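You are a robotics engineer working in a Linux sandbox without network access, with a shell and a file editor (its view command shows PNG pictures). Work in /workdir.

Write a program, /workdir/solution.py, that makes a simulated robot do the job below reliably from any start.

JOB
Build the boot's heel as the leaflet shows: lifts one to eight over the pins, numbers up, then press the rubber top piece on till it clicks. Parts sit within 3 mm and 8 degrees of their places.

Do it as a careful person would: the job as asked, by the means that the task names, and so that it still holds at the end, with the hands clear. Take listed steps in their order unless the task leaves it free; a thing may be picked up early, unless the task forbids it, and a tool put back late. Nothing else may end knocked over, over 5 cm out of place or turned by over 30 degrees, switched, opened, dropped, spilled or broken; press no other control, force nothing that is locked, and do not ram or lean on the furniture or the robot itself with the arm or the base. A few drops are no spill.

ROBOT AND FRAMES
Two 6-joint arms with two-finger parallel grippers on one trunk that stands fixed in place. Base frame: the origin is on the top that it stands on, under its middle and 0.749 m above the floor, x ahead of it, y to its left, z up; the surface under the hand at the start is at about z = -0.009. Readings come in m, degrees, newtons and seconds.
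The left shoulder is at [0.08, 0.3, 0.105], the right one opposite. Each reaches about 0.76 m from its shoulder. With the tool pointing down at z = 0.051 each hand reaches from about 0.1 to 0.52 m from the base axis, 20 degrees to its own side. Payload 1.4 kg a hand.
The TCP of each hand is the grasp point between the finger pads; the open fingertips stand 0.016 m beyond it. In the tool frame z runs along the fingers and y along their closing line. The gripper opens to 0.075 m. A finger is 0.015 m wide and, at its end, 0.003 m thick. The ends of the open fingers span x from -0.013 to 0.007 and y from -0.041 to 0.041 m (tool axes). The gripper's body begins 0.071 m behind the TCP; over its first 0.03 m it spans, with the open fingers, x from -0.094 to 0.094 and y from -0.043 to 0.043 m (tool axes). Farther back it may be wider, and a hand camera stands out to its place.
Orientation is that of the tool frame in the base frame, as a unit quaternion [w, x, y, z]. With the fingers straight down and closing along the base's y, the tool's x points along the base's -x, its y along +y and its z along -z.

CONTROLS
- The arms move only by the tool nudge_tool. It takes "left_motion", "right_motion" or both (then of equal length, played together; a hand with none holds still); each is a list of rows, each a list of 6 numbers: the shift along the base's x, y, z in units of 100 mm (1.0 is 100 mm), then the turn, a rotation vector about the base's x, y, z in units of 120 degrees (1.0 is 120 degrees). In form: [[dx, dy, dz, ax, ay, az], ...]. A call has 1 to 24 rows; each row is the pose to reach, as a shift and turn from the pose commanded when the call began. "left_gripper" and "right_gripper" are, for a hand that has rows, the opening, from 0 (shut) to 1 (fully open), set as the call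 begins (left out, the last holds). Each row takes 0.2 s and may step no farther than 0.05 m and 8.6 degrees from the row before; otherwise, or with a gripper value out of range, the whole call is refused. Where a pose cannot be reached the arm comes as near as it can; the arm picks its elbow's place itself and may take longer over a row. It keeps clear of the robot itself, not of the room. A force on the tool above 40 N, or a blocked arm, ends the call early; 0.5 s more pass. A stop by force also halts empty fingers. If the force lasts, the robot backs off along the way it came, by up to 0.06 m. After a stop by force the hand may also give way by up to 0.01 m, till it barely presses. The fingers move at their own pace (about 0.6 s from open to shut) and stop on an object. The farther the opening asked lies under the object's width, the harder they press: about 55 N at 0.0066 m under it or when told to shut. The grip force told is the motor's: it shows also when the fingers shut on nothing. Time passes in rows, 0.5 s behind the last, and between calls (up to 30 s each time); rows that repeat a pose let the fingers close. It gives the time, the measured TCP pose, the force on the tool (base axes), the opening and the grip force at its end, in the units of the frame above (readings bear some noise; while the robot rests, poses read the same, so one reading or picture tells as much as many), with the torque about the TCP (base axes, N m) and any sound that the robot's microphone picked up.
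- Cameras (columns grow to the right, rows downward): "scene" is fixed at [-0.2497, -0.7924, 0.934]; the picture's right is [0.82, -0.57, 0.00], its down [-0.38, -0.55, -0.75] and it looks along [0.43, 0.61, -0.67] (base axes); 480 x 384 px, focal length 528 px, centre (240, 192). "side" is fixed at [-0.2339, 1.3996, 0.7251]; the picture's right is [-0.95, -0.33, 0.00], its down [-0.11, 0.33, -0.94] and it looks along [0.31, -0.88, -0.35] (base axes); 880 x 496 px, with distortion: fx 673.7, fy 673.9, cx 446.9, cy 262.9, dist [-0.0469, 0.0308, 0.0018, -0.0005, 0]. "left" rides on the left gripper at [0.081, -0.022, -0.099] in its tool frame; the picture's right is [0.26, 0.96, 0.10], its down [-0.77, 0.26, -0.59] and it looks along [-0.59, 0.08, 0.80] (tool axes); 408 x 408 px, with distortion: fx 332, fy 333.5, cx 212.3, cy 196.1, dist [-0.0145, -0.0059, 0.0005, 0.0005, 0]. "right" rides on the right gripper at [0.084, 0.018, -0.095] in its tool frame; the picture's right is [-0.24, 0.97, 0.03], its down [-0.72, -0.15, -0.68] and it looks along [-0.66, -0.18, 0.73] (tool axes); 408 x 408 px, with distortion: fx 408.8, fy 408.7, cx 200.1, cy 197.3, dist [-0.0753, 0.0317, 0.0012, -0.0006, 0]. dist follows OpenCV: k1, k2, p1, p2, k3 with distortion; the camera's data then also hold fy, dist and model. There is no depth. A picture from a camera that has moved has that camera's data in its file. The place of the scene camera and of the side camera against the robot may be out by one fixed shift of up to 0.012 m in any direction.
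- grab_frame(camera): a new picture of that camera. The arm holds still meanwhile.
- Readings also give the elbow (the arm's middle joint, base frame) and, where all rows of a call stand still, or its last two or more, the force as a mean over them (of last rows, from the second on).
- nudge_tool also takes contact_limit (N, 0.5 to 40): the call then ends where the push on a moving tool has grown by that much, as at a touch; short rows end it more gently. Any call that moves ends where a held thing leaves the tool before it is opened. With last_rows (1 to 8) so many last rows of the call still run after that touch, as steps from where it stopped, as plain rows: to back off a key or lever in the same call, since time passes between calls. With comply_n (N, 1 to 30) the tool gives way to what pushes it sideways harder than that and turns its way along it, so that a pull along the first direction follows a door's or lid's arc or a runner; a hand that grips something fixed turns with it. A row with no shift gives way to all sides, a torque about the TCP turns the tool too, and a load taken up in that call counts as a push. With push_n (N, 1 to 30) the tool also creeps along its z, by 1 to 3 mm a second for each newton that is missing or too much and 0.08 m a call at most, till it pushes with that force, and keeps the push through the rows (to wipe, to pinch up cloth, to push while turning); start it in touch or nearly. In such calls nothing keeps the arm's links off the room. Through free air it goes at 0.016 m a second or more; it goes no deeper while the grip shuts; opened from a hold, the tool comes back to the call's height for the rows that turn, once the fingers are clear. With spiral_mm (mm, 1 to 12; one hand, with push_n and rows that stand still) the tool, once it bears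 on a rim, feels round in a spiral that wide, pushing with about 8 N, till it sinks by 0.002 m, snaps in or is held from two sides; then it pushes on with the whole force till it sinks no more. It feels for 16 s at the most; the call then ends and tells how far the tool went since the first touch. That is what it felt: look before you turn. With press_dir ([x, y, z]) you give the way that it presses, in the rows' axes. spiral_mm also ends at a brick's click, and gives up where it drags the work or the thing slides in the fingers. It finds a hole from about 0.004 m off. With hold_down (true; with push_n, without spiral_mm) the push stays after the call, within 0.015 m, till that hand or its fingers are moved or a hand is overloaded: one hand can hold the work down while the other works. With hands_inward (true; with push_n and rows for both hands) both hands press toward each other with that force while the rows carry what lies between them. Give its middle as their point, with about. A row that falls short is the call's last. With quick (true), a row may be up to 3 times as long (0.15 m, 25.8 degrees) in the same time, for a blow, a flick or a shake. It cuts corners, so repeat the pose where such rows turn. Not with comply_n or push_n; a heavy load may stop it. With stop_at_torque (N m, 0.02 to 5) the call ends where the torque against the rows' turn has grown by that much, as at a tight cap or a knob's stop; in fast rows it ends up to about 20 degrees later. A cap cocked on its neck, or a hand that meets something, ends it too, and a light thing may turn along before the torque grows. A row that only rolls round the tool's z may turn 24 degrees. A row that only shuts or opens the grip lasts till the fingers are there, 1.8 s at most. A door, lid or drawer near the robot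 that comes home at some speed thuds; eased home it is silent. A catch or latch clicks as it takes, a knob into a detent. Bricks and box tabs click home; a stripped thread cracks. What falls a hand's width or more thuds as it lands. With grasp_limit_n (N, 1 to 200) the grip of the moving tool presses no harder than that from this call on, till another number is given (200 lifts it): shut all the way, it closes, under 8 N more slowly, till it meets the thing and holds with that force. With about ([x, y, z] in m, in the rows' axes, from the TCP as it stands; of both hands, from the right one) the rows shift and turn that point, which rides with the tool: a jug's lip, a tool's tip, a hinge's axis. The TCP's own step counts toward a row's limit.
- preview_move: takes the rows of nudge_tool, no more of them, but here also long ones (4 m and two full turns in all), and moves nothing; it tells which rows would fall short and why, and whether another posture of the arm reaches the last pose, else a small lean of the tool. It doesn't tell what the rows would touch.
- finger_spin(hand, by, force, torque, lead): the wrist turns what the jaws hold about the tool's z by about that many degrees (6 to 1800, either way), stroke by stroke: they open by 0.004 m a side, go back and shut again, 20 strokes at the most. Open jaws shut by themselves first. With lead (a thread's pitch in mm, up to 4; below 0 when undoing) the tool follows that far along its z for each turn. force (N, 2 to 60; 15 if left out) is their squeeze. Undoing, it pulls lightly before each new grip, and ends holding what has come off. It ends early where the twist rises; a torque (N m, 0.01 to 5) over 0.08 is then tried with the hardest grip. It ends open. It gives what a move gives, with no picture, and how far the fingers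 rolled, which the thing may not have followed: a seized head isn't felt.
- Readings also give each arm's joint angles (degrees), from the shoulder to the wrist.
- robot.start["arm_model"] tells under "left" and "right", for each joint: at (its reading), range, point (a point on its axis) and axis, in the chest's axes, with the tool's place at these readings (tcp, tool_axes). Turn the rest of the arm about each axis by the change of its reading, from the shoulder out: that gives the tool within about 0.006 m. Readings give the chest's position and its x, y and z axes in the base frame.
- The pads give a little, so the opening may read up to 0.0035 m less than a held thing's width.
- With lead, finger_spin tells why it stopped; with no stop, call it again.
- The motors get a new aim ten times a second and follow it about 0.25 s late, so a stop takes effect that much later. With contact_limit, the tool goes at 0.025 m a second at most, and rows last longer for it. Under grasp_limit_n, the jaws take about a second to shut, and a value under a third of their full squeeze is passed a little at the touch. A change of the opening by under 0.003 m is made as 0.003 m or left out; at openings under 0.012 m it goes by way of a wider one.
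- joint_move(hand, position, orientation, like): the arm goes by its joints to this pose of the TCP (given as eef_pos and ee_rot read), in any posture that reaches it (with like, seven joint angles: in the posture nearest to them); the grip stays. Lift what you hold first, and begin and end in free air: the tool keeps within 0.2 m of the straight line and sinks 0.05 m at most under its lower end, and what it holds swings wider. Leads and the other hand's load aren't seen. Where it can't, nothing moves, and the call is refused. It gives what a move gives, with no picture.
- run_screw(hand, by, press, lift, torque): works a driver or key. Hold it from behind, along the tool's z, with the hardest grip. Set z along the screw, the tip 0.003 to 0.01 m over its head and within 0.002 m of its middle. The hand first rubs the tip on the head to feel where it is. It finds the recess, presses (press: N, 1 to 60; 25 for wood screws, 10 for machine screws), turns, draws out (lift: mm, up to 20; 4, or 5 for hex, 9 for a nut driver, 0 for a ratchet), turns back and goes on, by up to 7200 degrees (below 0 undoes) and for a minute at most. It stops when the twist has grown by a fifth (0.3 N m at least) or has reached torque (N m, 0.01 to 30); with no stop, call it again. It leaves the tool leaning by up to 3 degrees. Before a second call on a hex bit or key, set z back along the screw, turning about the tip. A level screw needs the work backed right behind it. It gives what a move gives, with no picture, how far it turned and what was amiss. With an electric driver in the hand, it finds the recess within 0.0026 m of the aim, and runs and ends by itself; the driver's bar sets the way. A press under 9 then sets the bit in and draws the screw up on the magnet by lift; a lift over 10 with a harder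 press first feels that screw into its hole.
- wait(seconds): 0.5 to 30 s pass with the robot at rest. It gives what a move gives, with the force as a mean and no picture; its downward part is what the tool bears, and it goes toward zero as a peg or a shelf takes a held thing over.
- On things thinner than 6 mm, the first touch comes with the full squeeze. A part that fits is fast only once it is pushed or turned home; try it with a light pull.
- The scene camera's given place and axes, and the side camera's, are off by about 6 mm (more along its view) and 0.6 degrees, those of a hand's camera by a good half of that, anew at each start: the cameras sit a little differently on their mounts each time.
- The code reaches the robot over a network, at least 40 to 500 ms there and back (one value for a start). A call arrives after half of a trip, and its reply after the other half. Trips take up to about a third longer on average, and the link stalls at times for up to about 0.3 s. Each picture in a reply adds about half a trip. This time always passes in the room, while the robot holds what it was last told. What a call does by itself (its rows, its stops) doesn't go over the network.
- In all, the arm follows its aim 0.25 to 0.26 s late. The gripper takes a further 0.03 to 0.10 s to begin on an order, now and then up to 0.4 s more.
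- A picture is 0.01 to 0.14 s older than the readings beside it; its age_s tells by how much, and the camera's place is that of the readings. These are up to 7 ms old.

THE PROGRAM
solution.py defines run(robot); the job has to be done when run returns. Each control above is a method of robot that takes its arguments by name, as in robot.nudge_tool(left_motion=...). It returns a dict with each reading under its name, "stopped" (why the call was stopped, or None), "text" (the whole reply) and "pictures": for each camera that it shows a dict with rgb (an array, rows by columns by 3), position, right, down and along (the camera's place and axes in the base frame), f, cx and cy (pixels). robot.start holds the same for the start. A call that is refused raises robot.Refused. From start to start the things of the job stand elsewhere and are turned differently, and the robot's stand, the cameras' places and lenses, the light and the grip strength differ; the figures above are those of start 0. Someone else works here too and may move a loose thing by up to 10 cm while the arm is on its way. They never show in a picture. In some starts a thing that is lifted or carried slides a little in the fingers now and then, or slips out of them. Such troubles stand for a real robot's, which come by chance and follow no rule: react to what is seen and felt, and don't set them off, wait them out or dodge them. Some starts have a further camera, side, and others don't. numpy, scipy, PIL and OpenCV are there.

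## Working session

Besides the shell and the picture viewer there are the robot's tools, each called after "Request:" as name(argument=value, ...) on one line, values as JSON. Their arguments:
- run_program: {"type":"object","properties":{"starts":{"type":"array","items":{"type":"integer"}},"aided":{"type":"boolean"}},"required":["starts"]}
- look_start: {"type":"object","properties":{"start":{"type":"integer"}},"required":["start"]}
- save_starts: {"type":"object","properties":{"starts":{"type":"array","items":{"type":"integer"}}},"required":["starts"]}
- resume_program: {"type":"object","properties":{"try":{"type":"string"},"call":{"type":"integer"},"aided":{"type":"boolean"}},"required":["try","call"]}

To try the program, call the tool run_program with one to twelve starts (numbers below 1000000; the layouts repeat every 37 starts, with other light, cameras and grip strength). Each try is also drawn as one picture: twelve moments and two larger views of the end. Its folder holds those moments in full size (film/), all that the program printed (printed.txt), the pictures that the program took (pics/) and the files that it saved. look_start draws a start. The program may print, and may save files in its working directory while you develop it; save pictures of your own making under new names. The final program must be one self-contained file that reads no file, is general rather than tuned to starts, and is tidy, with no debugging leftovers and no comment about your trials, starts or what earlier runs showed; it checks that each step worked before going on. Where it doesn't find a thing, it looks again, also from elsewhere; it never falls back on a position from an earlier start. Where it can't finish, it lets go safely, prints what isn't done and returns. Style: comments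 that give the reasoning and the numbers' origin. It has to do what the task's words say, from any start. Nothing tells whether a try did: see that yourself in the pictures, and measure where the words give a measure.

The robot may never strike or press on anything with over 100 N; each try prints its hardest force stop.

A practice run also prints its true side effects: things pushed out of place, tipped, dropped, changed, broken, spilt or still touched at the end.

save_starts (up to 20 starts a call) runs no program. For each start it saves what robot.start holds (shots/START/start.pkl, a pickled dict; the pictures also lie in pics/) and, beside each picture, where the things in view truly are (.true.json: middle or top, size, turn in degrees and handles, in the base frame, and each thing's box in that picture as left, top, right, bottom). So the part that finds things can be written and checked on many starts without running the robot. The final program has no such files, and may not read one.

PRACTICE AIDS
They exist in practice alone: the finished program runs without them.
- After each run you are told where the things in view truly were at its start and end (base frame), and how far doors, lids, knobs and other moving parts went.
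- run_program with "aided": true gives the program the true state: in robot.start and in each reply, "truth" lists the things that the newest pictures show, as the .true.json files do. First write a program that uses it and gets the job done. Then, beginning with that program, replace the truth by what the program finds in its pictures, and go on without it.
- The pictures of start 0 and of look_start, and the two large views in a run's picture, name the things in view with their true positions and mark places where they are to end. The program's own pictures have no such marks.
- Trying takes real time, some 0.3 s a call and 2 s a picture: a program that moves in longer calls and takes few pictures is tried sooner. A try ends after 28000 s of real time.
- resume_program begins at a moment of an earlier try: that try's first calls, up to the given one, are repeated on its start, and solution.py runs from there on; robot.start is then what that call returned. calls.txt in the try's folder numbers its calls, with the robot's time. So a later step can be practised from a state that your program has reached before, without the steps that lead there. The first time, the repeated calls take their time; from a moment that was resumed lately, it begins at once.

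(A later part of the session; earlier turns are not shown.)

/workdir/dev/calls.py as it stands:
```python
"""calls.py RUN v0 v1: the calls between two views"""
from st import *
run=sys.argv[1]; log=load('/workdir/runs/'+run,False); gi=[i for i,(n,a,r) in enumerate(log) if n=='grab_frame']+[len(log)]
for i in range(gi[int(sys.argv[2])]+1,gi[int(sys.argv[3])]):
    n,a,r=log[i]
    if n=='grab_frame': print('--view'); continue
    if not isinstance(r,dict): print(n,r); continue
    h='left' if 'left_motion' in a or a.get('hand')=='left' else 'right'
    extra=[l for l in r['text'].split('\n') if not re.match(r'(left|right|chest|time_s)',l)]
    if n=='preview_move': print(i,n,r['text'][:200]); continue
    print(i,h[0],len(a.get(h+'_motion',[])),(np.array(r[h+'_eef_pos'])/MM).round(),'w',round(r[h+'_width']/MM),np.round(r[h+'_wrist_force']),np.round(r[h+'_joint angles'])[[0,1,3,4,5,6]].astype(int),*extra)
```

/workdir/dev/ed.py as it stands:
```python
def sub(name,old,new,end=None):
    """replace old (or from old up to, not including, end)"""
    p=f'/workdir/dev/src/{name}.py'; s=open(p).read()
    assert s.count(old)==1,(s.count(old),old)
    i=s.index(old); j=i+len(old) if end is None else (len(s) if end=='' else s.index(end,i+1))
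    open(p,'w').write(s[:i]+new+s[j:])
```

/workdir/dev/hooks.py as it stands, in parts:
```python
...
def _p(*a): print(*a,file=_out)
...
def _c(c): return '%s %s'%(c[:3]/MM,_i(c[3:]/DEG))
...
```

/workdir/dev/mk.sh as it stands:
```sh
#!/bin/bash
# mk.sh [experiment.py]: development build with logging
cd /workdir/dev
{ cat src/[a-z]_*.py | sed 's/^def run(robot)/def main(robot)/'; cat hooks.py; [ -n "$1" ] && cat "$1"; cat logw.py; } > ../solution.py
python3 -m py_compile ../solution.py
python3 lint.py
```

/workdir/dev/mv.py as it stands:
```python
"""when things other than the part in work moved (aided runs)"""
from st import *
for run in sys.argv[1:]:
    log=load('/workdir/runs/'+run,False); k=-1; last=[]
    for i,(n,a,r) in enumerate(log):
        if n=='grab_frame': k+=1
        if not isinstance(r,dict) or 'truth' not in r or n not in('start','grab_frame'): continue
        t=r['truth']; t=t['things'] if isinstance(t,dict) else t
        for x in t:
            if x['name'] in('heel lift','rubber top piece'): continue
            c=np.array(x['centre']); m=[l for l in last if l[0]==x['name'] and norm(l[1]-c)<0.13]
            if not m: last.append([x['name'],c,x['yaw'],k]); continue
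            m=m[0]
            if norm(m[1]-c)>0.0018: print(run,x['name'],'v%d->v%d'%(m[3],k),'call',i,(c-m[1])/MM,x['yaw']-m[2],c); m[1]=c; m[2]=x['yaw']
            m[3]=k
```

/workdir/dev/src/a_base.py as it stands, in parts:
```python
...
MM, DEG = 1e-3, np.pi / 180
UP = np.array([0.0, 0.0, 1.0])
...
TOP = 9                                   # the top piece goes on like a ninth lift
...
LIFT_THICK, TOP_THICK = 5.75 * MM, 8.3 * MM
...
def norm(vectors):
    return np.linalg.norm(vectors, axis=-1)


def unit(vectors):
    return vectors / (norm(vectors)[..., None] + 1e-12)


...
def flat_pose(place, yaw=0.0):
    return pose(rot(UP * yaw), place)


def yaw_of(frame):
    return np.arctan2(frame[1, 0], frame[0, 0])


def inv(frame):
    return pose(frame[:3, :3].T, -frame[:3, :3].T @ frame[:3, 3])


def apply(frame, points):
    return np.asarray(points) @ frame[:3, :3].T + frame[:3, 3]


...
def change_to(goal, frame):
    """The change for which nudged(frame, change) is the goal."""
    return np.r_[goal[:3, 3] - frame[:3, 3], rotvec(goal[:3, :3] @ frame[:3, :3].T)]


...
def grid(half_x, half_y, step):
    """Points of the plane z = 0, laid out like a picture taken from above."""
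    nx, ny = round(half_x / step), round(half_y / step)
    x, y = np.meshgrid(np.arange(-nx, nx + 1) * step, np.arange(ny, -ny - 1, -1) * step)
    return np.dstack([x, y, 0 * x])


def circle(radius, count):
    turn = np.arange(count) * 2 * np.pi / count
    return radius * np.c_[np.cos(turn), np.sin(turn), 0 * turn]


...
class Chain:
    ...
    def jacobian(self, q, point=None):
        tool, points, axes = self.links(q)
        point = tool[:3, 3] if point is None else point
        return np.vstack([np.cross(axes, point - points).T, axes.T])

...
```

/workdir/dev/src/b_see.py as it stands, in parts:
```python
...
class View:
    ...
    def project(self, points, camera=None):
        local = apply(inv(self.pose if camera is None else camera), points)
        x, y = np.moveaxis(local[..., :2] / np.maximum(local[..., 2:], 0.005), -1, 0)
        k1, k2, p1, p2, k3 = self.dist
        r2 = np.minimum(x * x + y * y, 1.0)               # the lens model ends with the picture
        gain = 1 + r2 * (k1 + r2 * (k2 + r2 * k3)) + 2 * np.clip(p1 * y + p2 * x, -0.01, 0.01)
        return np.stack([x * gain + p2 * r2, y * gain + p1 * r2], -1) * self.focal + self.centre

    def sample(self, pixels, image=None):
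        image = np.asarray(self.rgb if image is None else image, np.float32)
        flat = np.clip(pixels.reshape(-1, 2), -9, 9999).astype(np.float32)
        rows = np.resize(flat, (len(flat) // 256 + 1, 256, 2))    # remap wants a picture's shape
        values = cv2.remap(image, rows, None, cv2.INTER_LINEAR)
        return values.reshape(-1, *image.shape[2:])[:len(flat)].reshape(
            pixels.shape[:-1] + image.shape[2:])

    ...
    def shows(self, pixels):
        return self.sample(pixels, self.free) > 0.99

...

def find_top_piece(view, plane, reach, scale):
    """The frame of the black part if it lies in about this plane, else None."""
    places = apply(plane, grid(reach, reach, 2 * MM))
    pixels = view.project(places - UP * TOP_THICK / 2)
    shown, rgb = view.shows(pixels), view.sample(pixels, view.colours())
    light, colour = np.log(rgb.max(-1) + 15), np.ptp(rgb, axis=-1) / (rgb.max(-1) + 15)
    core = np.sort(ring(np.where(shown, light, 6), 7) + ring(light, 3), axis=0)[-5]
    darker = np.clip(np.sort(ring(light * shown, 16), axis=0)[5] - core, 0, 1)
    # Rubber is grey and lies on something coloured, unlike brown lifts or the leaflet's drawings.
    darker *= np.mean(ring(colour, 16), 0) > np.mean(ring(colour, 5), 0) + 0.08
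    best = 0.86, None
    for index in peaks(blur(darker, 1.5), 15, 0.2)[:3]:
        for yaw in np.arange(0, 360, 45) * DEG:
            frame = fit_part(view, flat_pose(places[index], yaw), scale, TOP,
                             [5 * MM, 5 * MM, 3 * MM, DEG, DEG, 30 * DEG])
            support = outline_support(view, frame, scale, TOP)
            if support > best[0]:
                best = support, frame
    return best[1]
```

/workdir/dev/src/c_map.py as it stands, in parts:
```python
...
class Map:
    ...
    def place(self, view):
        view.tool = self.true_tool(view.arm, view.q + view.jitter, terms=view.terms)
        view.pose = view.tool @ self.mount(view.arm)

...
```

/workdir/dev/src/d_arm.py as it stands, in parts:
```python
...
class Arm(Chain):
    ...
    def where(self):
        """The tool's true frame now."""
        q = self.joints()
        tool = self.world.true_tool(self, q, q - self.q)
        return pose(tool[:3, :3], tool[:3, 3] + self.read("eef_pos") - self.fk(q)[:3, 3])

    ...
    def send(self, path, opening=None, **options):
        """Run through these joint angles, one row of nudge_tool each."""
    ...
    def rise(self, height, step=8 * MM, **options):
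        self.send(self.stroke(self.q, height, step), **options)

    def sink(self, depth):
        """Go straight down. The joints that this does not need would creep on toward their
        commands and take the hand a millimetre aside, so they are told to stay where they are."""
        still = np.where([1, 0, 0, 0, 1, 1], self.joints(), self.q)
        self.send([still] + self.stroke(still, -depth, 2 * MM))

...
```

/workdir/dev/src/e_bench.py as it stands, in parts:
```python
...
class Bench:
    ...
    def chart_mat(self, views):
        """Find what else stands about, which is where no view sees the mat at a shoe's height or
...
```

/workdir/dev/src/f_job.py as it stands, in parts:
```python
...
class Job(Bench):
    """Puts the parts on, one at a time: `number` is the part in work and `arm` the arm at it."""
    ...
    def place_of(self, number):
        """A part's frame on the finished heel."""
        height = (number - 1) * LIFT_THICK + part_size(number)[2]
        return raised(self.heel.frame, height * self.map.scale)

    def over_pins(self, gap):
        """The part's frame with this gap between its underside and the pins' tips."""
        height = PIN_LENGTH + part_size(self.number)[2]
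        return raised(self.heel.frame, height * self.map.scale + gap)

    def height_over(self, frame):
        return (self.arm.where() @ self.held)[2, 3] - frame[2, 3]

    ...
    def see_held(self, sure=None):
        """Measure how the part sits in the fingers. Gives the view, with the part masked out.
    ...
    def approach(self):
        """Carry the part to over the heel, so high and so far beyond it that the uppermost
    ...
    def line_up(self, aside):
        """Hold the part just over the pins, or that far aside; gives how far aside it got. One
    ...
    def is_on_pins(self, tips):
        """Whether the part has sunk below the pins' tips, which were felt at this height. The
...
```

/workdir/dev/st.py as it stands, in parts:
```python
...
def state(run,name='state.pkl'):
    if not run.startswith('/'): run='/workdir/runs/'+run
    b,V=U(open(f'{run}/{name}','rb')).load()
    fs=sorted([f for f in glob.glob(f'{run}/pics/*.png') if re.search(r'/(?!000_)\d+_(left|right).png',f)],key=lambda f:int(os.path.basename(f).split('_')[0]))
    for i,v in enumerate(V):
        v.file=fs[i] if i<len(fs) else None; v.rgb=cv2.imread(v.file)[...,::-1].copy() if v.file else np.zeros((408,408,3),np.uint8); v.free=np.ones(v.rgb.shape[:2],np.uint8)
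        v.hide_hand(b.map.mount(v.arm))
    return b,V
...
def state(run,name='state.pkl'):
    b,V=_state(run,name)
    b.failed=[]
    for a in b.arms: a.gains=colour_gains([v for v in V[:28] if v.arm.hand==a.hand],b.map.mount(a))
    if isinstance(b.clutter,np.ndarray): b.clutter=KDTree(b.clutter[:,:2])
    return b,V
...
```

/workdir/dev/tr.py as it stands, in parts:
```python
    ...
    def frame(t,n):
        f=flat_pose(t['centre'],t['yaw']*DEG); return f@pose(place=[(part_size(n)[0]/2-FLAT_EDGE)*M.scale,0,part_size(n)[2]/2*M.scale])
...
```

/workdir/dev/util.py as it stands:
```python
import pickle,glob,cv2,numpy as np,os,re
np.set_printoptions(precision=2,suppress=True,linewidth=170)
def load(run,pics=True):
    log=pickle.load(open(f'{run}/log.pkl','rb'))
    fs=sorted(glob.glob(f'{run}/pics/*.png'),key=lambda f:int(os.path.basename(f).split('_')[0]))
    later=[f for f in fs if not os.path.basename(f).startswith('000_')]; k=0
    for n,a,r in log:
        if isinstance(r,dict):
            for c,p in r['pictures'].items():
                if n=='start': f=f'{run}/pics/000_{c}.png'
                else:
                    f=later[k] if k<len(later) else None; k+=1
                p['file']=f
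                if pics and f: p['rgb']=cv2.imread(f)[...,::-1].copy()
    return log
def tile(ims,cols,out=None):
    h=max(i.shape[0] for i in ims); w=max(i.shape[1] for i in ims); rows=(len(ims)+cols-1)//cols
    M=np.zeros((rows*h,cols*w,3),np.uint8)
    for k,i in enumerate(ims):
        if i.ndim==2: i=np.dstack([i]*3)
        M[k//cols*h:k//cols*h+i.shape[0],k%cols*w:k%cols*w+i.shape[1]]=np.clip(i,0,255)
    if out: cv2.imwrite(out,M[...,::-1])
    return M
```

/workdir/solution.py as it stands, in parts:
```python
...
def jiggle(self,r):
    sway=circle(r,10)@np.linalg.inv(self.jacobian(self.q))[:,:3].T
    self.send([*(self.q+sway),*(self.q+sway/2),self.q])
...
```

```bash
cd /workdir/dev && export OMP_NUM_THREADS=1; python3 mv.py 034_start140 034_start166 034_start157; awk '/^3 /{p=1} /^4 /{p=0} p' ../runs/034_start140/trace.txt | grep -A3 "^3 " | cut -c1-130; grep -A1 "^[0-9]" ../runs/034_start166/trace.txt | grep -v '^--' | paste - - | cut -c1-150;  cat tr.py picks.py
```

```text
034_start140 ribbed board v53->v54 call 195 [-5.  9.  0.] 8.0 [ 0.25 -0.29  0.  ]
034_start140 ribbed board v77->v78 call 313 [-4.  1.  0.] 5.0 [ 0.25 -0.29  0.  ]
034_start166 ribbed board v35->v36 call 100 [-3.  2.  0.] -2.0 [ 0.36 -0.32  0.  ]
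034_start166 ribbed board v63->v64 call 260 [-1.  4.  0.] 1.0 [0.2  0.13 0.  ]
034_start166 ribbed board v115->v116 call 500 [3. 0. 0.] -6.0 [ 0.37 -0.32  0.  ]
034_start157 ribbed board v64->v65 call 255 [3. 5. 0.] 0.0 [ 0.24 -0.36  0.  ]
034_start157 ribbed board v99->v100 call 426 [-2. -6.  0.] 1.0 [0.19 0.17 0.  ]
3 right 180 24 build at [ 266 -359   23] tilt 0   t 604 cpu 37
  v78 held [ 1.9  0.6 -0.6] [0 1 0] sup 0.86 w 50.2 d 8.2  F [ 0 -1 -2]
  v79 held [ 1.8  0.6 -0.6] [0 1 0] sup 0.88 w 50.2 d 8.2 heel [ 2.8  2.1 86.4] [ 1  0 -1] F [-3 -5 -4]
  v79 number 2 0.93 [-0.3  1.6]
--
3 right -90 -24 build at [ 268 -351   23] tilt 0   t 1050 cpu 52
  v124 held [-0.1 -0.1 -0.9] [0 0 0] sup 0.94 w 53.6 d 6.2  F [ 0  0 -3]
  v125 held [-0.1 -0.2 -0.9] [0 0 0] sup 0.95 w 53.6 d 6.2 heel [ 3.   0.1 81.1] [-1  1 -1] F [-1 -6 -4]
  v125 number 2 0.00 [8.  6.1]
1 right 90 18 build at [ 309 -367   23] tilt 0   t 143 cpu 12	  v36 held [-0.5 -0.3 -1. ] [0 0 0] sup 0.86 w 56.4 d 6.3  F [ 0  0 -3]
2 left 0 18 build at [150 156  22] tilt 0   t 304 cpu 17	  v50 held [ 0.7  0.3 -0.5] [0 0 0] sup 0.91 w 52.0 d 8.6  F [-1 -1 -5]
3 left -90 18 build at [246  97  23] tilt 0  REST [246  97  17] t 497 cpu 29	  v64 held [-0.6  0.3 -1.8] [0 0 0] sup 0.87 w 53.4 d 7.2  F [-1  0 -4]
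3 left 0 18 build at [246  96  24] tilt 0   t 536 cpu 33	  v68 held [1.1 0.2 0. ] [0 0 0] sup 0.89 w 50.0 d 4.9  F [ 0  1 -4]
4 right 180 0 build at [ 404 -293   23] tilt 0  REST [ 320 -480    1] t 691 cpu 43	  v83 held [ 0.2 -0.   0.5] [0 0 1] sup 0.91 w 47.9 d 7.9  F [-4  0
4 right 90 18 build at [ 320 -479    5] tilt 0   t 753 cpu 46	  v87 held [ 1.2 -0.1 -0.9] [0 2 0] sup 0.92 w 51.7 d 5.8  F [ 0  0 -3]
5 left 0 18 build at [170  69  23] tilt 0   t 892 cpu 52	  v102 held [ 0.2  0.6 -0.2] [ 0 -2  0] sup 0.89 w 45.9 d 8.3  F [ 0 -1 -3]
6 right 90 18 build at [ 402 -373   23] tilt 0   t 1033 cpu 58	  v116 held [ 1.1 -0.1 -0.6] [0 0 1] sup 0.82 w 48.6 d 5.5  F [ 0  0 -3]
"""true misalignment at line-up and contact, from aided runs"""
from st import *
for run in sys.argv[1:]:
    b,V=state(run); M=b.map; log=load('/workdir/runs/'+run,False); G=[r for n,a,r in log if n=='grab_frame']
    def things(r): t=r['truth']; return t['things'] if isinstance(t,dict) else t
    def frame(t,n):
        f=flat_pose(t['centre'],t['yaw']*DEG); return f@pose(place=[(part_size(n)[0]/2-FLAT_EDGE)*M.scale,0,part_size(n)[2]/2*M.scale])
    S={}
    for v,r in zip(V,G):
        if hasattr(v,'held') and v.width>0.07 and v.number<9:
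            c=[t for t in things(r) if t['name']=='heel lift' and norm(np.array(t['centre'][:2])-b.heel.frame[:2,3])<0.025]
            if c: S[v.number]=raised(frame(max(c,key=lambda t:t['centre'][2]),v.number),-v.number*LIFT_THICK*M.scale)
    H=flat_pose(np.median([f[:3,3] for f in S.values()],0),np.median([yaw_of(f) for f in S.values()])); print(run,'scale %.3f'%M.scale,(np.std([f[:3,3] for f in S.values()],0)/MM).round(1))
    def rel(i):
        v=V[i]; f=v.tool@v.held; c=[t for t in things(G[i]) if t['name']==('heel lift' if v.number<9 else 'rubber top piece')]
        if not c: return None
        t=frame(max(c,key=lambda t:t['centre'][2]),v.number); e=change_to(inv(b.heel.frame)@f,np.eye(4)); t=change_to(inv(H)@t,np.eye(4))
        ray=unit((f[:3,3]-v.pose[:3,3])@b.heel.frame[:3,:3]*[1,1,0]); A=np.array([ray,np.cross(UP,ray),UP])
        return np.r_[A@t[:3]/MM,t[5]/DEG],np.r_[A@(e-t)[:3]/MM,(e-t)[5]/DEG]
    for i,v in enumerate(V[:-1]):
        w=V[i+1]
        if hasattr(v,'held') and v.width<0.07 and v.sightings and hasattr(w,'held') and not w.sightings and rel(i) and rel(i+1):
            a,e=rel(i); c,e2=rel(i+1); z=(PIN_LENGTH+part_size(v.number)[2])*M.scale/MM; a[2]-=z; c[2]-=z
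            print(' v%d'%i,v.number,v.arm.hand[0],'true',a.round(1),'err',e.round(1),'| after',c[:3].round(1),'err',e2[:3].round(1))
"""picks of aided runs: kinematic held pose, the views up to the first touch, and the true held pose"""
from st import *
def things(r): t=r['truth']; return t['things'] if isinstance(t,dict) else t
def picks(run):
    b,V=state(run); M=b.map; log=load('/workdir/runs/'+run,False); gi=[i for i,(n,a,r) in enumerate(log) if n=='grab_frame']; G=[log[i][2] for i in gi]
    def frame(t,n): return flat_pose(t['centre'],t['yaw']*DEG)@pose(place=[(part_size(n)[0]/2-FLAT_EDGE)*M.scale,0,part_size(n)[2]/2*M.scale])
    S={}
    for v,r in zip(V,G):
        if hasattr(v,'held') and v.width>0.07 and v.number<9:
            c=[t for t in things(r) if t['name']=='heel lift' and norm(np.array(t['centre'][:2])-b.heel.frame[:2,3])<0.025]
            if c: S[v.number]=raised(frame(max(c,key=lambda t:t['centre'][2]),v.number),-v.number*LIFT_THICK*M.scale)
    P=np.array([f[:3,3] for f in S.values()]); ok=norm(P-np.median(P,0))<0.003
    H=flat_pose(P[ok].mean(0),np.mean(np.array([yaw_of(f) for f in S.values()])[ok]))
    for i,v in enumerate(V):
        if hasattr(v,'held') and v.width<0.06 and not hasattr(V[i-1],'held'):
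            a=v.arm; r=[r for n,k,r in log[gi[i-1]:gi[i]] if k.get(a.hand+'_gripper')==0]
            if not r: continue
            a.reply=r[0]; a.q=a.joints()-V[i-1].lag; W=a.where()
            th=min((t for t,_ in V[i-1].sightings),key=lambda t:norm(t.frame[:3,3]-W[:3,3])); K=inv(W)@th.frame
            j=i+1
            while j+1<len(V) and hasattr(V[j+1],'held') and V[j+1].width<0.06 and V[j+1].sightings: j+=1
            w=V[j]
            if j==i+1: continue
            c=[t for t in things(G[j]) if t['name']==('heel lift' if v.number<9 else 'rubber top piece')]
            if not c: continue
            T=inv(w.tool)@b.heel.frame@inv(H)@frame(max(c,key=lambda t:t['centre'][2]),v.number)
            yield b,V[i:j+1],K,T,V[i-1]
def err(w,held,T):
    f,t=w.tool@held,w.tool@T; ray=unit((t[:3,3]-w.pose[:3,3])*[1,1,0]); A=np.array([ray,np.cross(UP,ray),UP]); c=change_to(f,t)
    return np.r_[A@c[:3]/MM,c[5]/DEG]
if __name__=='__main__':
  for run in sys.argv[1:]:
    for b,vs,K,T,pv in picks(run):
        g=inv(K); w=vs[-1]; n=w.number; dep=lambda h:-apply(inv(h),PAD_END)[:,2].min()/MM
        print(run[9:],'v%d'%vs[0].index,n,w.arm.hand[0],round(np.arctan2(-g[0,1],g[1,1])/DEG/90)*90,round(np.arcsin(-g[2,0])/DEG),'kin',err(w,K,T).round(1),'first',err(w,vs[0].held,T).round(1),'last',err(w,w.held,T).round(1),'depth %.1f %.1f'%(dep(K),dep(T)))
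```

```bash
cd /workdir/dev && export OMP_NUM_THREADS=1; cat pv.py; rm -f /tmp/o.png; python3 pv.py 034_start140:52,53,54,76,77,78; python3 calls.py 034_start140 53 54;  python3 calls.py 034_start140 77 78
```

```text
"""pv.py run:id,id ... : whole pictures with sightings"""
from st import *
ims=[]
for a in sys.argv[1:]:
    run,ids=a.split(':'); b,V=state(run)
    for i in map(int,ids.split(',')):
        v=V[i]; im=v.rgb.copy()
        for t,g in v.sightings:
            for p in g.pixels: cv2.circle(im,tuple(np.round(p).astype(int).tolist()),1,(255,0,255),-1)
        im=im[::-1,::-1].copy(); cv2.putText(im,run[4:]+' v%d'%i,(3,14),0,0.5,(255,255,0),1); ims.append(im)
tile(ims,4 if len(ims)>6 else 3,'/tmp/o.png')
191 r 9 [ 203. -333.   27.] w 68 [-0.  0.  2.] [-23 -20 144  54  90  37]
192 r 3 [ 202. -332.   24.] w 68 [-0.  0.  1.] [-23 -21 144  53  90  37]
193 r 5 [ 202. -333.   24.] w 52 [ 0. -0.  3.] [-23 -21 144  53  90  37]
194 r 6 [ 201. -332.   64.] w 52 [ 0. -1. -3.] [-23 -23 136  64  90  37]
310 r 9 [ 280. -348.   33.] w 66 [-0.  1.  2.] [ -8 -20 143  35 105  36]
311 r 5 [ 281. -350.   34.] w 50 [2. 1. 4.] [ -8 -21 143  35 105  36]
312 r 6 [ 278. -349.   68.] w 50 [-0. -1. -2.] [ -8 -22 136  45 105  36]
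```

View /tmp/o.png

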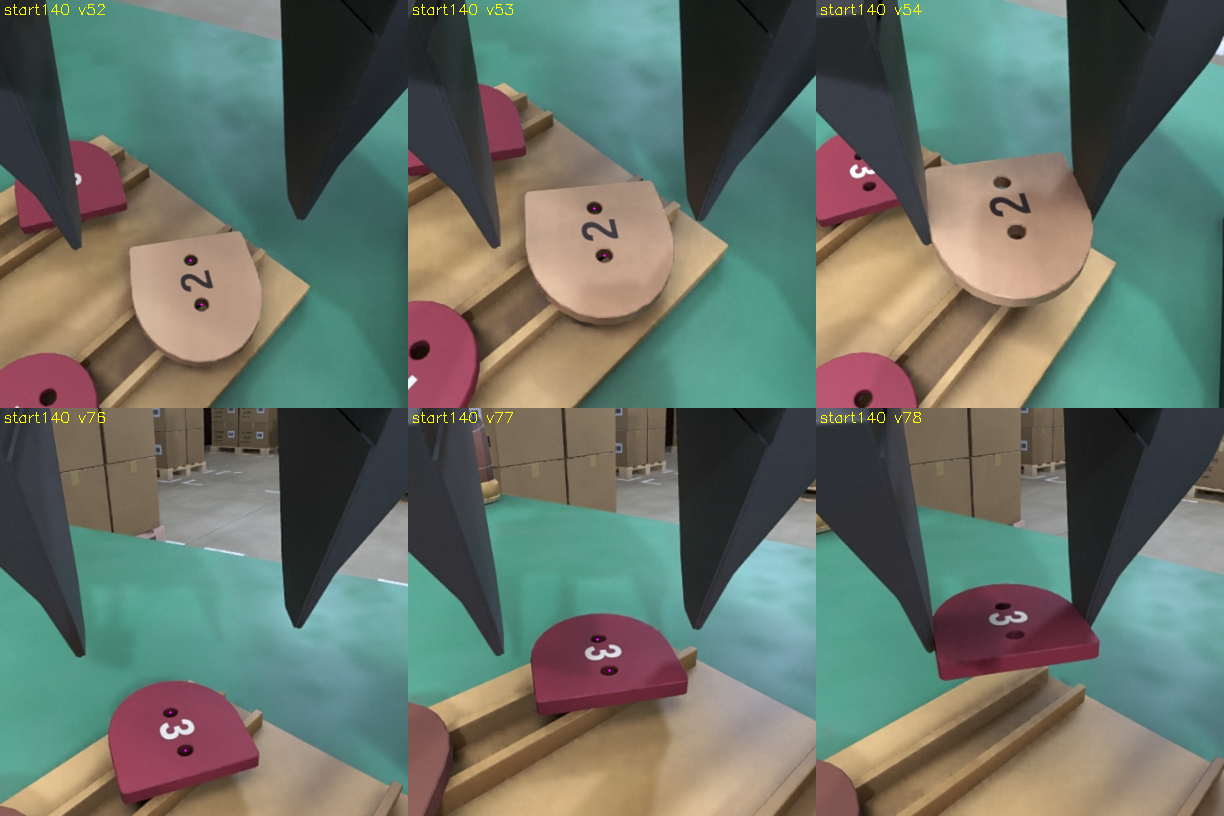

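```bash
cd /workdir/dev && export OMP_NUM_THREADS=1; python3 - <<'E'
from ed import sub
sub('b_see','''def find_top_piece(''','''def find_ribs(views, place, others):
    """The direction of the ribs under the lift at this place. They run on to one of its two
    neighbours, some 85 mm away, and streak the board between them; the lift may lie askew."""
    def streaks(other):
        gap = flat_pose((place + other) / 2 - LIFT_THICK * UP, np.arctan2(*(other - place)[1::-1]))
        pixels = [view.project(apply(gap, grid(4 * MM, 18 * MM, MM))) for view in views]
        return np.mean([abs(np.diff(np.log(view.sample(spots) + 15).mean((1, 2))))
                        for view, spots in zip(views, pixels) if view.shows(spots).all()] or 0)
    neighbours = [other for other in others if 0.06 < norm(other - place) < 0.105]
    return unit(max(neighbours, key=streaks) - place) if neighbours else None


def find_top_piece(''')
E
cat > tmp2.py <<'E'
from st import *
for d in sorted(glob.glob('/workdir/runs/03[013]_start*')):
    b,V=state(d,'state0.pkl'); s=int(d.split('start')[1])
    T=[t for t in json.load(open(f'/workdir/shots/{s%37}/pics/000_scene.true.json'))['things'] if t['name']=='ribbed board']
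    P=[h.frame[:3,3] for h in b.homes]; o=[]; o2=[]
    for h,p in zip(b.homes,P):
        r=find_ribs(V[:28],p,P); t=min(T,key=lambda t:norm(np.array(t['centre'])-p))
        o.append(None if r is None else round((np.arctan2(r[1],r[0])/DEG-t['yaw']+90)%180-90)); o2.append(round((yaw_of(h.frame)/DEG-t['yaw']+90)%180-90))
    print(s,*o,'|',*o2)
E
python3 tmp2.py
```

```text
113 3 -1 3 -1 -4 -4 -1 -1 | -10 -6 2 -14 9 -4 -1 -1
115 0 5 0 5 1 2 1 2 | -3 4 14 33 -10 7 4 10
117 -2 -2 2 2 1 -6 -6 1 | -16 -9 -23 15 9 8 27 4
118 3 1 1 3 3 -2 3 -2 | 4 17 -15 -12 -7 18 -20 -3
119 2 2 -1 -1 0 2 0 2 | -12 2 0 8 -39 -2 2 12
121 -7 -2 -2 -7 3 3 -2 -2 | 4 -15 2 -4 31 1 13 20
122 -3 5 5 -3 0 -1 0 -1 | -28 -5 3 1 15 6 5 -11
123 -6 3 3 -6 1 4 4 1 | -8 -13 -6 -8 -4 -8 5 0
124 -4 -4 6 6 1 4 4 1 | 5 8 -9 6 6 9 6 -14
126 0 -2 0 -2 -1 -1 0 0 | 17 3 10 10 -17 0 39 5
127 4 5 4 5 0 0 0 0 | -27 -5 22 -7 9 14 -7 -15
133 -1 4 -1 4 0 0 1 1 | 1 4 -3 28 2 1 0 19
122 -3 5 5 -3 0 -1 -1 0 | -28 -5 3 1 15 6 -11 5
123 -5 3 3 -5 1 4 4 1 | -8 -13 -6 -8 -4 -8 5 0
126 0 -2 0 -2 -1 -1 0 0 | 17 3 9 11 -17 0 39 5
134 -3 2 -3 2 0 1 1 0 | 1 1 -17 1 -11 3 5 14
136 1 6 1 6 4 4 -5 -5 | 16 -17 3 10 -3 -1 25 19
137 4 3 4 3 -4 -4 -6 -6 | -10 -9 -13 -5 2 16 0 -19
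138 2 3 2 3 4 -3 4 -3 | -8 -3 13 14 2 12 7 19
140 0 0 -5 -5 -3 -1 -3 -1 | 0 -52 0 14 54 52 9 62
141 2 4 2 4 0 -4 0 -4 | -4 2 4 -21 -12 -5 -3 -10
142 1 1 0 0 5 5 0 0 | 0 -3 -1 -7 29 -15 4 -37
144 -2 4 -2 4 4 2 4 2 | -61 5 -5 1 -2 4 47 15
145 -3 3 -3 3 -3 -3 3 3 | 5 -18 12 2 18 11 -25 6
146 -4 0 -4 0 -2 -2 -2 -2 | -12 -6 0 -5 -1 -6 -1 11
147 -4 4 -4 4 2 0 2 0 | 2 -14 7 10 26 5 -2 12
148 -5 -2 -2 -5 -2 -4 -2 -4 | -10 0 -14 -9 -23 -7 16 -16
149 -1 -1 2 2 -1 -1 -1 -1 | -12 -4 5 -14 16 38 11 -46
151 -1 2 -1 2 -1 0 -1 0 | -2 -16 -5 17 3 -10 3 -1
157 -3 0 -3 0 -4 2 -4 2 | 9 7 2 -3 20 -16 14 6
162 -1 -1 4 4 2 4 4 2 | -7 -10 13 26 -10 18 -1 15
165 -2 -6 -6 -2 -3 -2 -3 -2 | -26 -7 -23 1 -17 1 6 53
166 -7 -1 -7 -1 -2 5 5 -2 | 1 7 -12 -21 -26 -9 30 40
167 -4 -3 -3 -4 0 -3 0 -3 | -25 -8 -2 24 -19 -3 -16 13
169 1 1 -1 -1 3 3 3 3 | -8 -27 -4 5 -22 -23 -20 6
176 2 -1 -1 2 -2 -2 1 1 | -2 -4 -21 -9 -8 12 -1 -2
```

```bash
cd /workdir/dev && export OMP_NUM_THREADS=1; python3 - <<'E'
from ed import sub
sub('b_see','''def find_ribs(views, place, others):
    """The direction of the ribs under the lift at this place. They run on to one of its two
    neighbours, some 85 mm away, and streak the board between them; the lift may lie askew."""
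''','''def find_ribs(views, frame, others):
    """The direction of the ribs under a lift, which may lie askew on them. They run on to one of
    its two neighbours, some 85 mm away, and streak the board in between."""
    place = frame[:3, 3]

''')
sub('b_see','if neighbours else None','if neighbours else frame[:3, 0]')
sub('c_map','''        self.upturned = False             # a part's outline is the same from both faces
''','''        self.upturned = False             # a part's outline is the same from both faces
        self.ribs = None                  # the direction of the ribs that it first lay on
''')
sub('e_bench','''        self.homes = []                   # the lifts as they first lay, along the boards' ribs
''','''        self.homes = []                   # the lifts as they first lay on the boards
''')
sub('e_bench','''        self.chart_mat(views)

''','''        for home in self.homes:
            home.ribs = find_ribs(views, home.frame, [other.frame[:3, 3] for other in self.homes])
        self.chart_mat(views)

''')
sub('e_bench','return home.frame[:3, 0]','return home.ribs')
sub('f_job','''            # drag the light board. So they reach past its underside only beside the ribs.
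            beside = ribs is not None and abs(ribs @ frame[:3, :3] @ axes[:, 1]) < 0.3
''','''            # drag the light board. So they reach past its underside only beside the ribs, which
            # is where they shut within 30 degrees of straight across them.
            beside = ribs is not None and abs(ribs @ frame[:3, :3] @ axes[:, 1]) < 0.5
''')
sub('d_arm','''    def grip(self, opening):
''','''    def jiggle(self, radius):
        """Take the command round a level circle, then round one half as wide. Through the
        joints' friction the hand follows by a third of that or less."""
        sway = circle(radius, 10) @ np.linalg.inv(self.jacobian(self.q))[:, :3].T
        self.send([*(self.q + sway), *(self.q + sway / 2), self.q])

    def grip(self, opening):
''')
sub('f_job','''        """Set the part down lightly, again and again, till its holes take the pins. Feeling round
        under a push is no use: that bends the soft wrist and turns the part in the fingers."""
''','''        """Set the part down and jiggle it, again and again, till its holes take the pins. The
        command goes 13 mm beyond their tips, which gives about 4 N; feeling round under a harder
        push would bend the soft wrist and turn the part in the fingers."""
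''')
sub('f_job','''            heights.append(self.height_over(self.over_pins(0)))
''','''            heights.append(self.height_over(self.over_pins(0)))
            for radius in (4, 7, 10):
                arm.jiggle(radius * MM)
                if self.is_on_pins(heights[-1]):
                    return
''')
E
sed -n '/def set_on_pins/,/def thread/p' src/f_job.py
cat > xjig.py <<'E'

_rng=np.random.default_rng(1)
_sop=Job.set_on_pins
def sop(self):
    arm=self.arm
    if self.number<TOP: return _sop(self)
    self.approach()
    for k in range(8):
        a=_rng.uniform(0,6.28); r=_rng.uniform(0.5,2.2)*MM
        got=self.line_up(np.array([np.cos(a),np.sin(a),0])*r)
        arm.sink(min(19 * MM, self.height_over(self.place_of(self.number)) + MM))
        def st(): self.see_held(); return '(%.1f,%.1f,%.1f)v%d'%(*((arm.where()@self.held-self.over_pins(0))[:3,3]/MM),len(_views)-1)
        o='JIG %d %s aim (%.1f,%.1f) %s'%(self.number,arm.hand[0],*(got[:2]/MM),st()); h0=self.held
        for r in (4,7,10):
            arm.jiggle(r*MM); o+=' r%d %s'%(r,st())
        _p('  '+o,'slip',_c(change_to(self.held,h0)))
        arm.rise(-self.height_over(self.over_pins(25 * MM)), 4 * MM)
    _sop(self)
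Job.set_on_pins=sop
E
./mk.sh xjig.py
```

```text
    def set_on_pins(self):
        """Set the part down and jiggle it, again and again, till its holes take the pins. The
        command goes 13 mm beyond their tips, which gives about 4 N; feeling round under a harder
        push would bend the soft wrist and turn the part in the fingers."""
        arm, aside, tried, heights = self.arm, np.zeros(3), [], []
        self.approach()
        for _ in range(10):
            tried.append(self.line_up(aside))
            arm.sink(min(19 * MM, self.height_over(self.place_of(self.number)) + MM))
            if self.is_on_pins(max(np.median(heights or 0), 0)):
                return
            heights.append(self.height_over(self.over_pins(0)))
            for radius in (4, 7, 10):
                arm.jiggle(radius * MM)
                if self.is_on_pins(heights[-1]):
                    return
            sight = (arm.where() @ (self.held - arm.mount))[:3, 3]
            aside = next_try(np.array(tried), np.array(heights), sight)
            arm.rise(-self.height_over(self.over_pins(25 * MM)), 4 * MM)
        raise Trouble("its holes do not find the pins")

    def is_on_pins(self, tips):
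        """Whether the part has sunk below the pins' tips, which were felt at this height. The
        top piece sinks by about 2.5 mm before its sockets bind; a lift slides on freely."""
        view, depth = self.see_held(), tips - self.height_over(self.over_pins(0))
        frame = view.tool @ self.held
        if norm((frame - self.heel.frame)[:2, 3]) > 10 * MM:
            raise Trouble("it has slid off the pins")
        if self.number == TOP:
            return depth > 1.7 * MM
        return depth > 6 * MM or (depth > 3 * MM and pins_in_holes(view, frame, self.map.scale))

    def thread(self):
```

Request:
run_program(starts=[140,141,144,166], aided=true)

```text
start 140: the program ran to its end; ended at 1275 s after 620 calls; force stops 0; side effects: none; picture: runs/035_start140/film.png
truly, at the start (base frame, m): heel lift middle [0.489, 0.204, 0.013], turned -112.0 degrees; heel lift middle [0.2, -0.319, 0.013], turned -60.0 degrees; heel lift middle [0.284, -0.361, 0.013], turned 127.0 degrees; heel lift middle [0.388, 0.227, 0.013], turned 135.0 degrees; heel lift middle [0.317, -0.287, 0.013], turned 117.0 degrees; heel lift middle [0.422, 0.155, 0.013], turned 121.0 degrees; heel lift middle [0.239, -0.255, 0.013], turned 75.0 degrees; heel lift middle [0.446, 0.267, 0.013], turned -60.0 degrees; rubber top piece middle [0.402, 0.432, -0.002], turned 24.0 degrees; ribbed board middle [0.434, 0.214, 0.002], turned -60.0 degrees; ribbed board middle [0.258, -0.303, 0.002], turned -115.0 degrees; sneaker middle [0.648, -0.491, 0.041], turned 80.0 degrees; sealed cement tin middle [0.738, 0.246, 0.064], turned -18.0 degrees; heel leaflet middle [0.67, -0.068, 0.136], turned -96.0 degrees
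truly, at the end (base frame, m): heel lift middle [0.311, 0.058, 0.122], turned -97.0 degrees; heel lift middle [0.311, 0.058, 0.127], turned -97.0 degrees; heel lift middle [0.311, 0.057, 0.133], turned -95.0 degrees; heel lift middle [0.31, 0.056, 0.139], turned -95.0 degrees; heel lift middle [0.311, 0.055, 0.145], turned -96.0 degrees; heel lift middle [0.311, 0.054, 0.151], turned -96.0 degrees; heel lift middle [0.311, 0.053, 0.157], turned -96.0 degrees; heel lift middle [0.31, 0.052, 0.163], turned -95.0 degrees; rubber top piece middle [0.31, 0.052, 0.171], turned -96.0 degrees; ribbed board middle [0.256, -0.303, 0.002], turned -116.0 degrees
The heel is built: eight lifts, and the top piece has clicked home.

start 141: the program ran to its end; ended at 1166 s after 617 calls; force stops 0; side effects: none; picture: runs/035_start141/film.png
truly, at the start (base frame, m): heel lift middle [0.263, -0.346, 0.011], turned 115.0 degrees; heel lift middle [0.263, 0.256, 0.011], turned 71.0 degrees; heel lift middle [0.236, 0.176, 0.011], turned 48.0 degrees; heel lift middle [0.296, -0.227, 0.011], turned 107.0 degrees; heel lift middle [0.314, 0.143, 0.011], turned 65.0 degrees; heel lift middle [0.341, 0.222, 0.011], turned 73.0 degrees; heel lift middle [0.218, -0.258, 0.011], turned -75.0 degrees; heel lift middle [0.33, -0.306, 0.011], turned 112.0 degrees; rubber top piece middle [0.405, 0.422, -0.004], turned 121.0 degrees; ribbed board middle [0.274, -0.276, 0.0], turned -63.0 degrees; ribbed board middle [0.291, 0.197, 0.0], turned -111.0 degrees; sneaker middle [0.484, -0.485, 0.04], turned 50.0 degrees; heel leaflet middle [0.654, -0.1, 0.123], turned -100.0 degrees; sealed cement tin middle [0.705, 0.196, 0.057], turned -7.0 degrees
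truly, at the end (base frame, m): heel lift middle [0.293, 0.035, 0.119], turned -105.0 degrees; heel lift middle [0.293, 0.034, 0.124], turned -104.0 degrees; heel lift middle [0.293, 0.034, 0.13], turned -104.0 degrees; heel lift middle [0.293, 0.032, 0.136], turned -103.0 degrees; heel lift middle [0.292, 0.032, 0.142], turned -105.0 degrees; heel lift middle [0.293, 0.031, 0.147], turned -104.0 degrees; heel lift middle [0.292, 0.03, 0.153], turned -104.0 degrees; heel lift middle [0.292, 0.029, 0.159], turned -104.0 degrees; rubber top piece middle [0.292, 0.028, 0.167], turned -103.0 degrees; sneaker middle [0.484, -0.485, 0.04], turned 50.0 degrees
The heel is built: eight lifts, and the top piece has clicked home.

start 144: the program ran to its end; ended at 1119 s after 593 calls; force stops 0; side effects: none; picture: runs/035_start144/film.png
truly, at the start (base frame, m): heel lift middle [0.325, -0.282, 0.016], turned 84.0 degrees; heel lift middle [0.234, -0.348, 0.016], turned 126.0 degrees; heel lift middle [0.458, 0.248, 0.016], turned -74.0 degrees; heel lift middle [0.313, -0.366, 0.016], turned 95.0 degrees; heel lift middle [0.24, -0.266, 0.016], turned 77.0 degrees; heel lift middle [0.362, 0.311, 0.016], turned -136.0 degrees; heel lift middle [0.377, 0.233, 0.016], turned -79.0 degrees; heel lift middle [0.43, 0.327, 0.016], turned -69.0 degrees; rubber top piece middle [0.194, 0.374, 0.002], turned 117.0 degrees; ribbed board middle [0.405, 0.276, 0.005], turned -74.0 degrees; ribbed board middle [0.281, -0.309, 0.005], turned -100.0 degrees; sealed cement tin middle [0.703, 0.301, 0.063], turned 10.0 degrees; sneaker middle [0.704, -0.388, 0.043], turned 19.0 degrees; heel leaflet middle [0.66, -0.036, 0.14], turned -86.0 degrees
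truly, at the end (base frame, m): heel lift middle [0.314, 0.046, 0.124], turned -92.0 degrees; heel lift middle [0.314, 0.045, 0.129], turned -92.0 degrees; heel lift middle [0.314, 0.044, 0.135], turned -92.0 degrees; heel lift middle [0.314, 0.043, 0.141], turned -93.0 degrees; heel lift middle [0.314, 0.043, 0.146], turned -92.0 degrees; heel lift middle [0.314, 0.041, 0.152], turned -92.0 degrees; heel lift middle [0.313, 0.041, 0.158], turned -92.0 degrees; heel lift middle [0.314, 0.04, 0.164], turned -92.0 degrees; rubber top piece middle [0.314, 0.039, 0.172], turned -92.0 degrees
The heel is built: eight lifts, and the top piece has clicked home.

start 166: the program ran to its end; ended at 1244 s after 632 calls; force stops 0; side effects: none; picture: runs/035_start166/film.png
truly, at the start (base frame, m): heel lift middle [0.312, -0.36, 0.013], turned -56.0 degrees; heel lift middle [0.154, 0.163, 0.013], turned -96.0 degrees; heel lift middle [0.251, 0.093, 0.013], turned 93.0 degrees; heel lift middle [0.408, -0.295, 0.013], turned 73.0 degrees; heel lift middle [0.174, 0.073, 0.013], turned -68.0 degrees; heel lift middle [0.403, -0.374, 0.013], turned -68.0 degrees; heel lift middle [0.238, 0.181, 0.013], turned -73.0 degrees; heel lift middle [0.328, -0.288, 0.013], turned 56.0 degrees; rubber top piece middle [0.123, -0.088, -0.002], turned 1.0 degrees; ribbed board middle [0.366, -0.326, 0.002], turned -98.0 degrees; sealed cement tin middle [0.434, 0.453, 0.061], turned 96.0 degrees; ribbed board middle [0.203, 0.127, 0.002], turned -75.0 degrees; heel leaflet middle [0.57, 0.084, 0.135], turned -60.0 degrees
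truly, at the end (base frame, m): heel lift middle [0.269, -0.025, 0.121], turned -54.0 degrees; heel lift middle [0.27, -0.026, 0.126], turned -55.0 degrees; heel lift middle [0.27, -0.026, 0.132], turned -55.0 degrees; heel lift middle [0.271, -0.028, 0.138], turned -54.0 degrees; heel lift middle [0.271, -0.028, 0.144], turned -55.0 degrees; heel lift middle [0.272, -0.029, 0.149], turned -56.0 degrees; heel lift middle [0.273, -0.029, 0.155], turned -55.0 degrees; heel lift middle [0.273, -0.03, 0.161], turned -55.0 degrees; rubber top piece middle [0.273, -0.03, 0.169], turned -56.0 degrees; sealed cement tin middle [0.434, 0.453, 0.061], turned 96.0 degrees; ribbed board middle [0.361, -0.327, 0.002], turned -103.0 degrees
The heel is built: eight lifts, and the top piece has clicked home.
```

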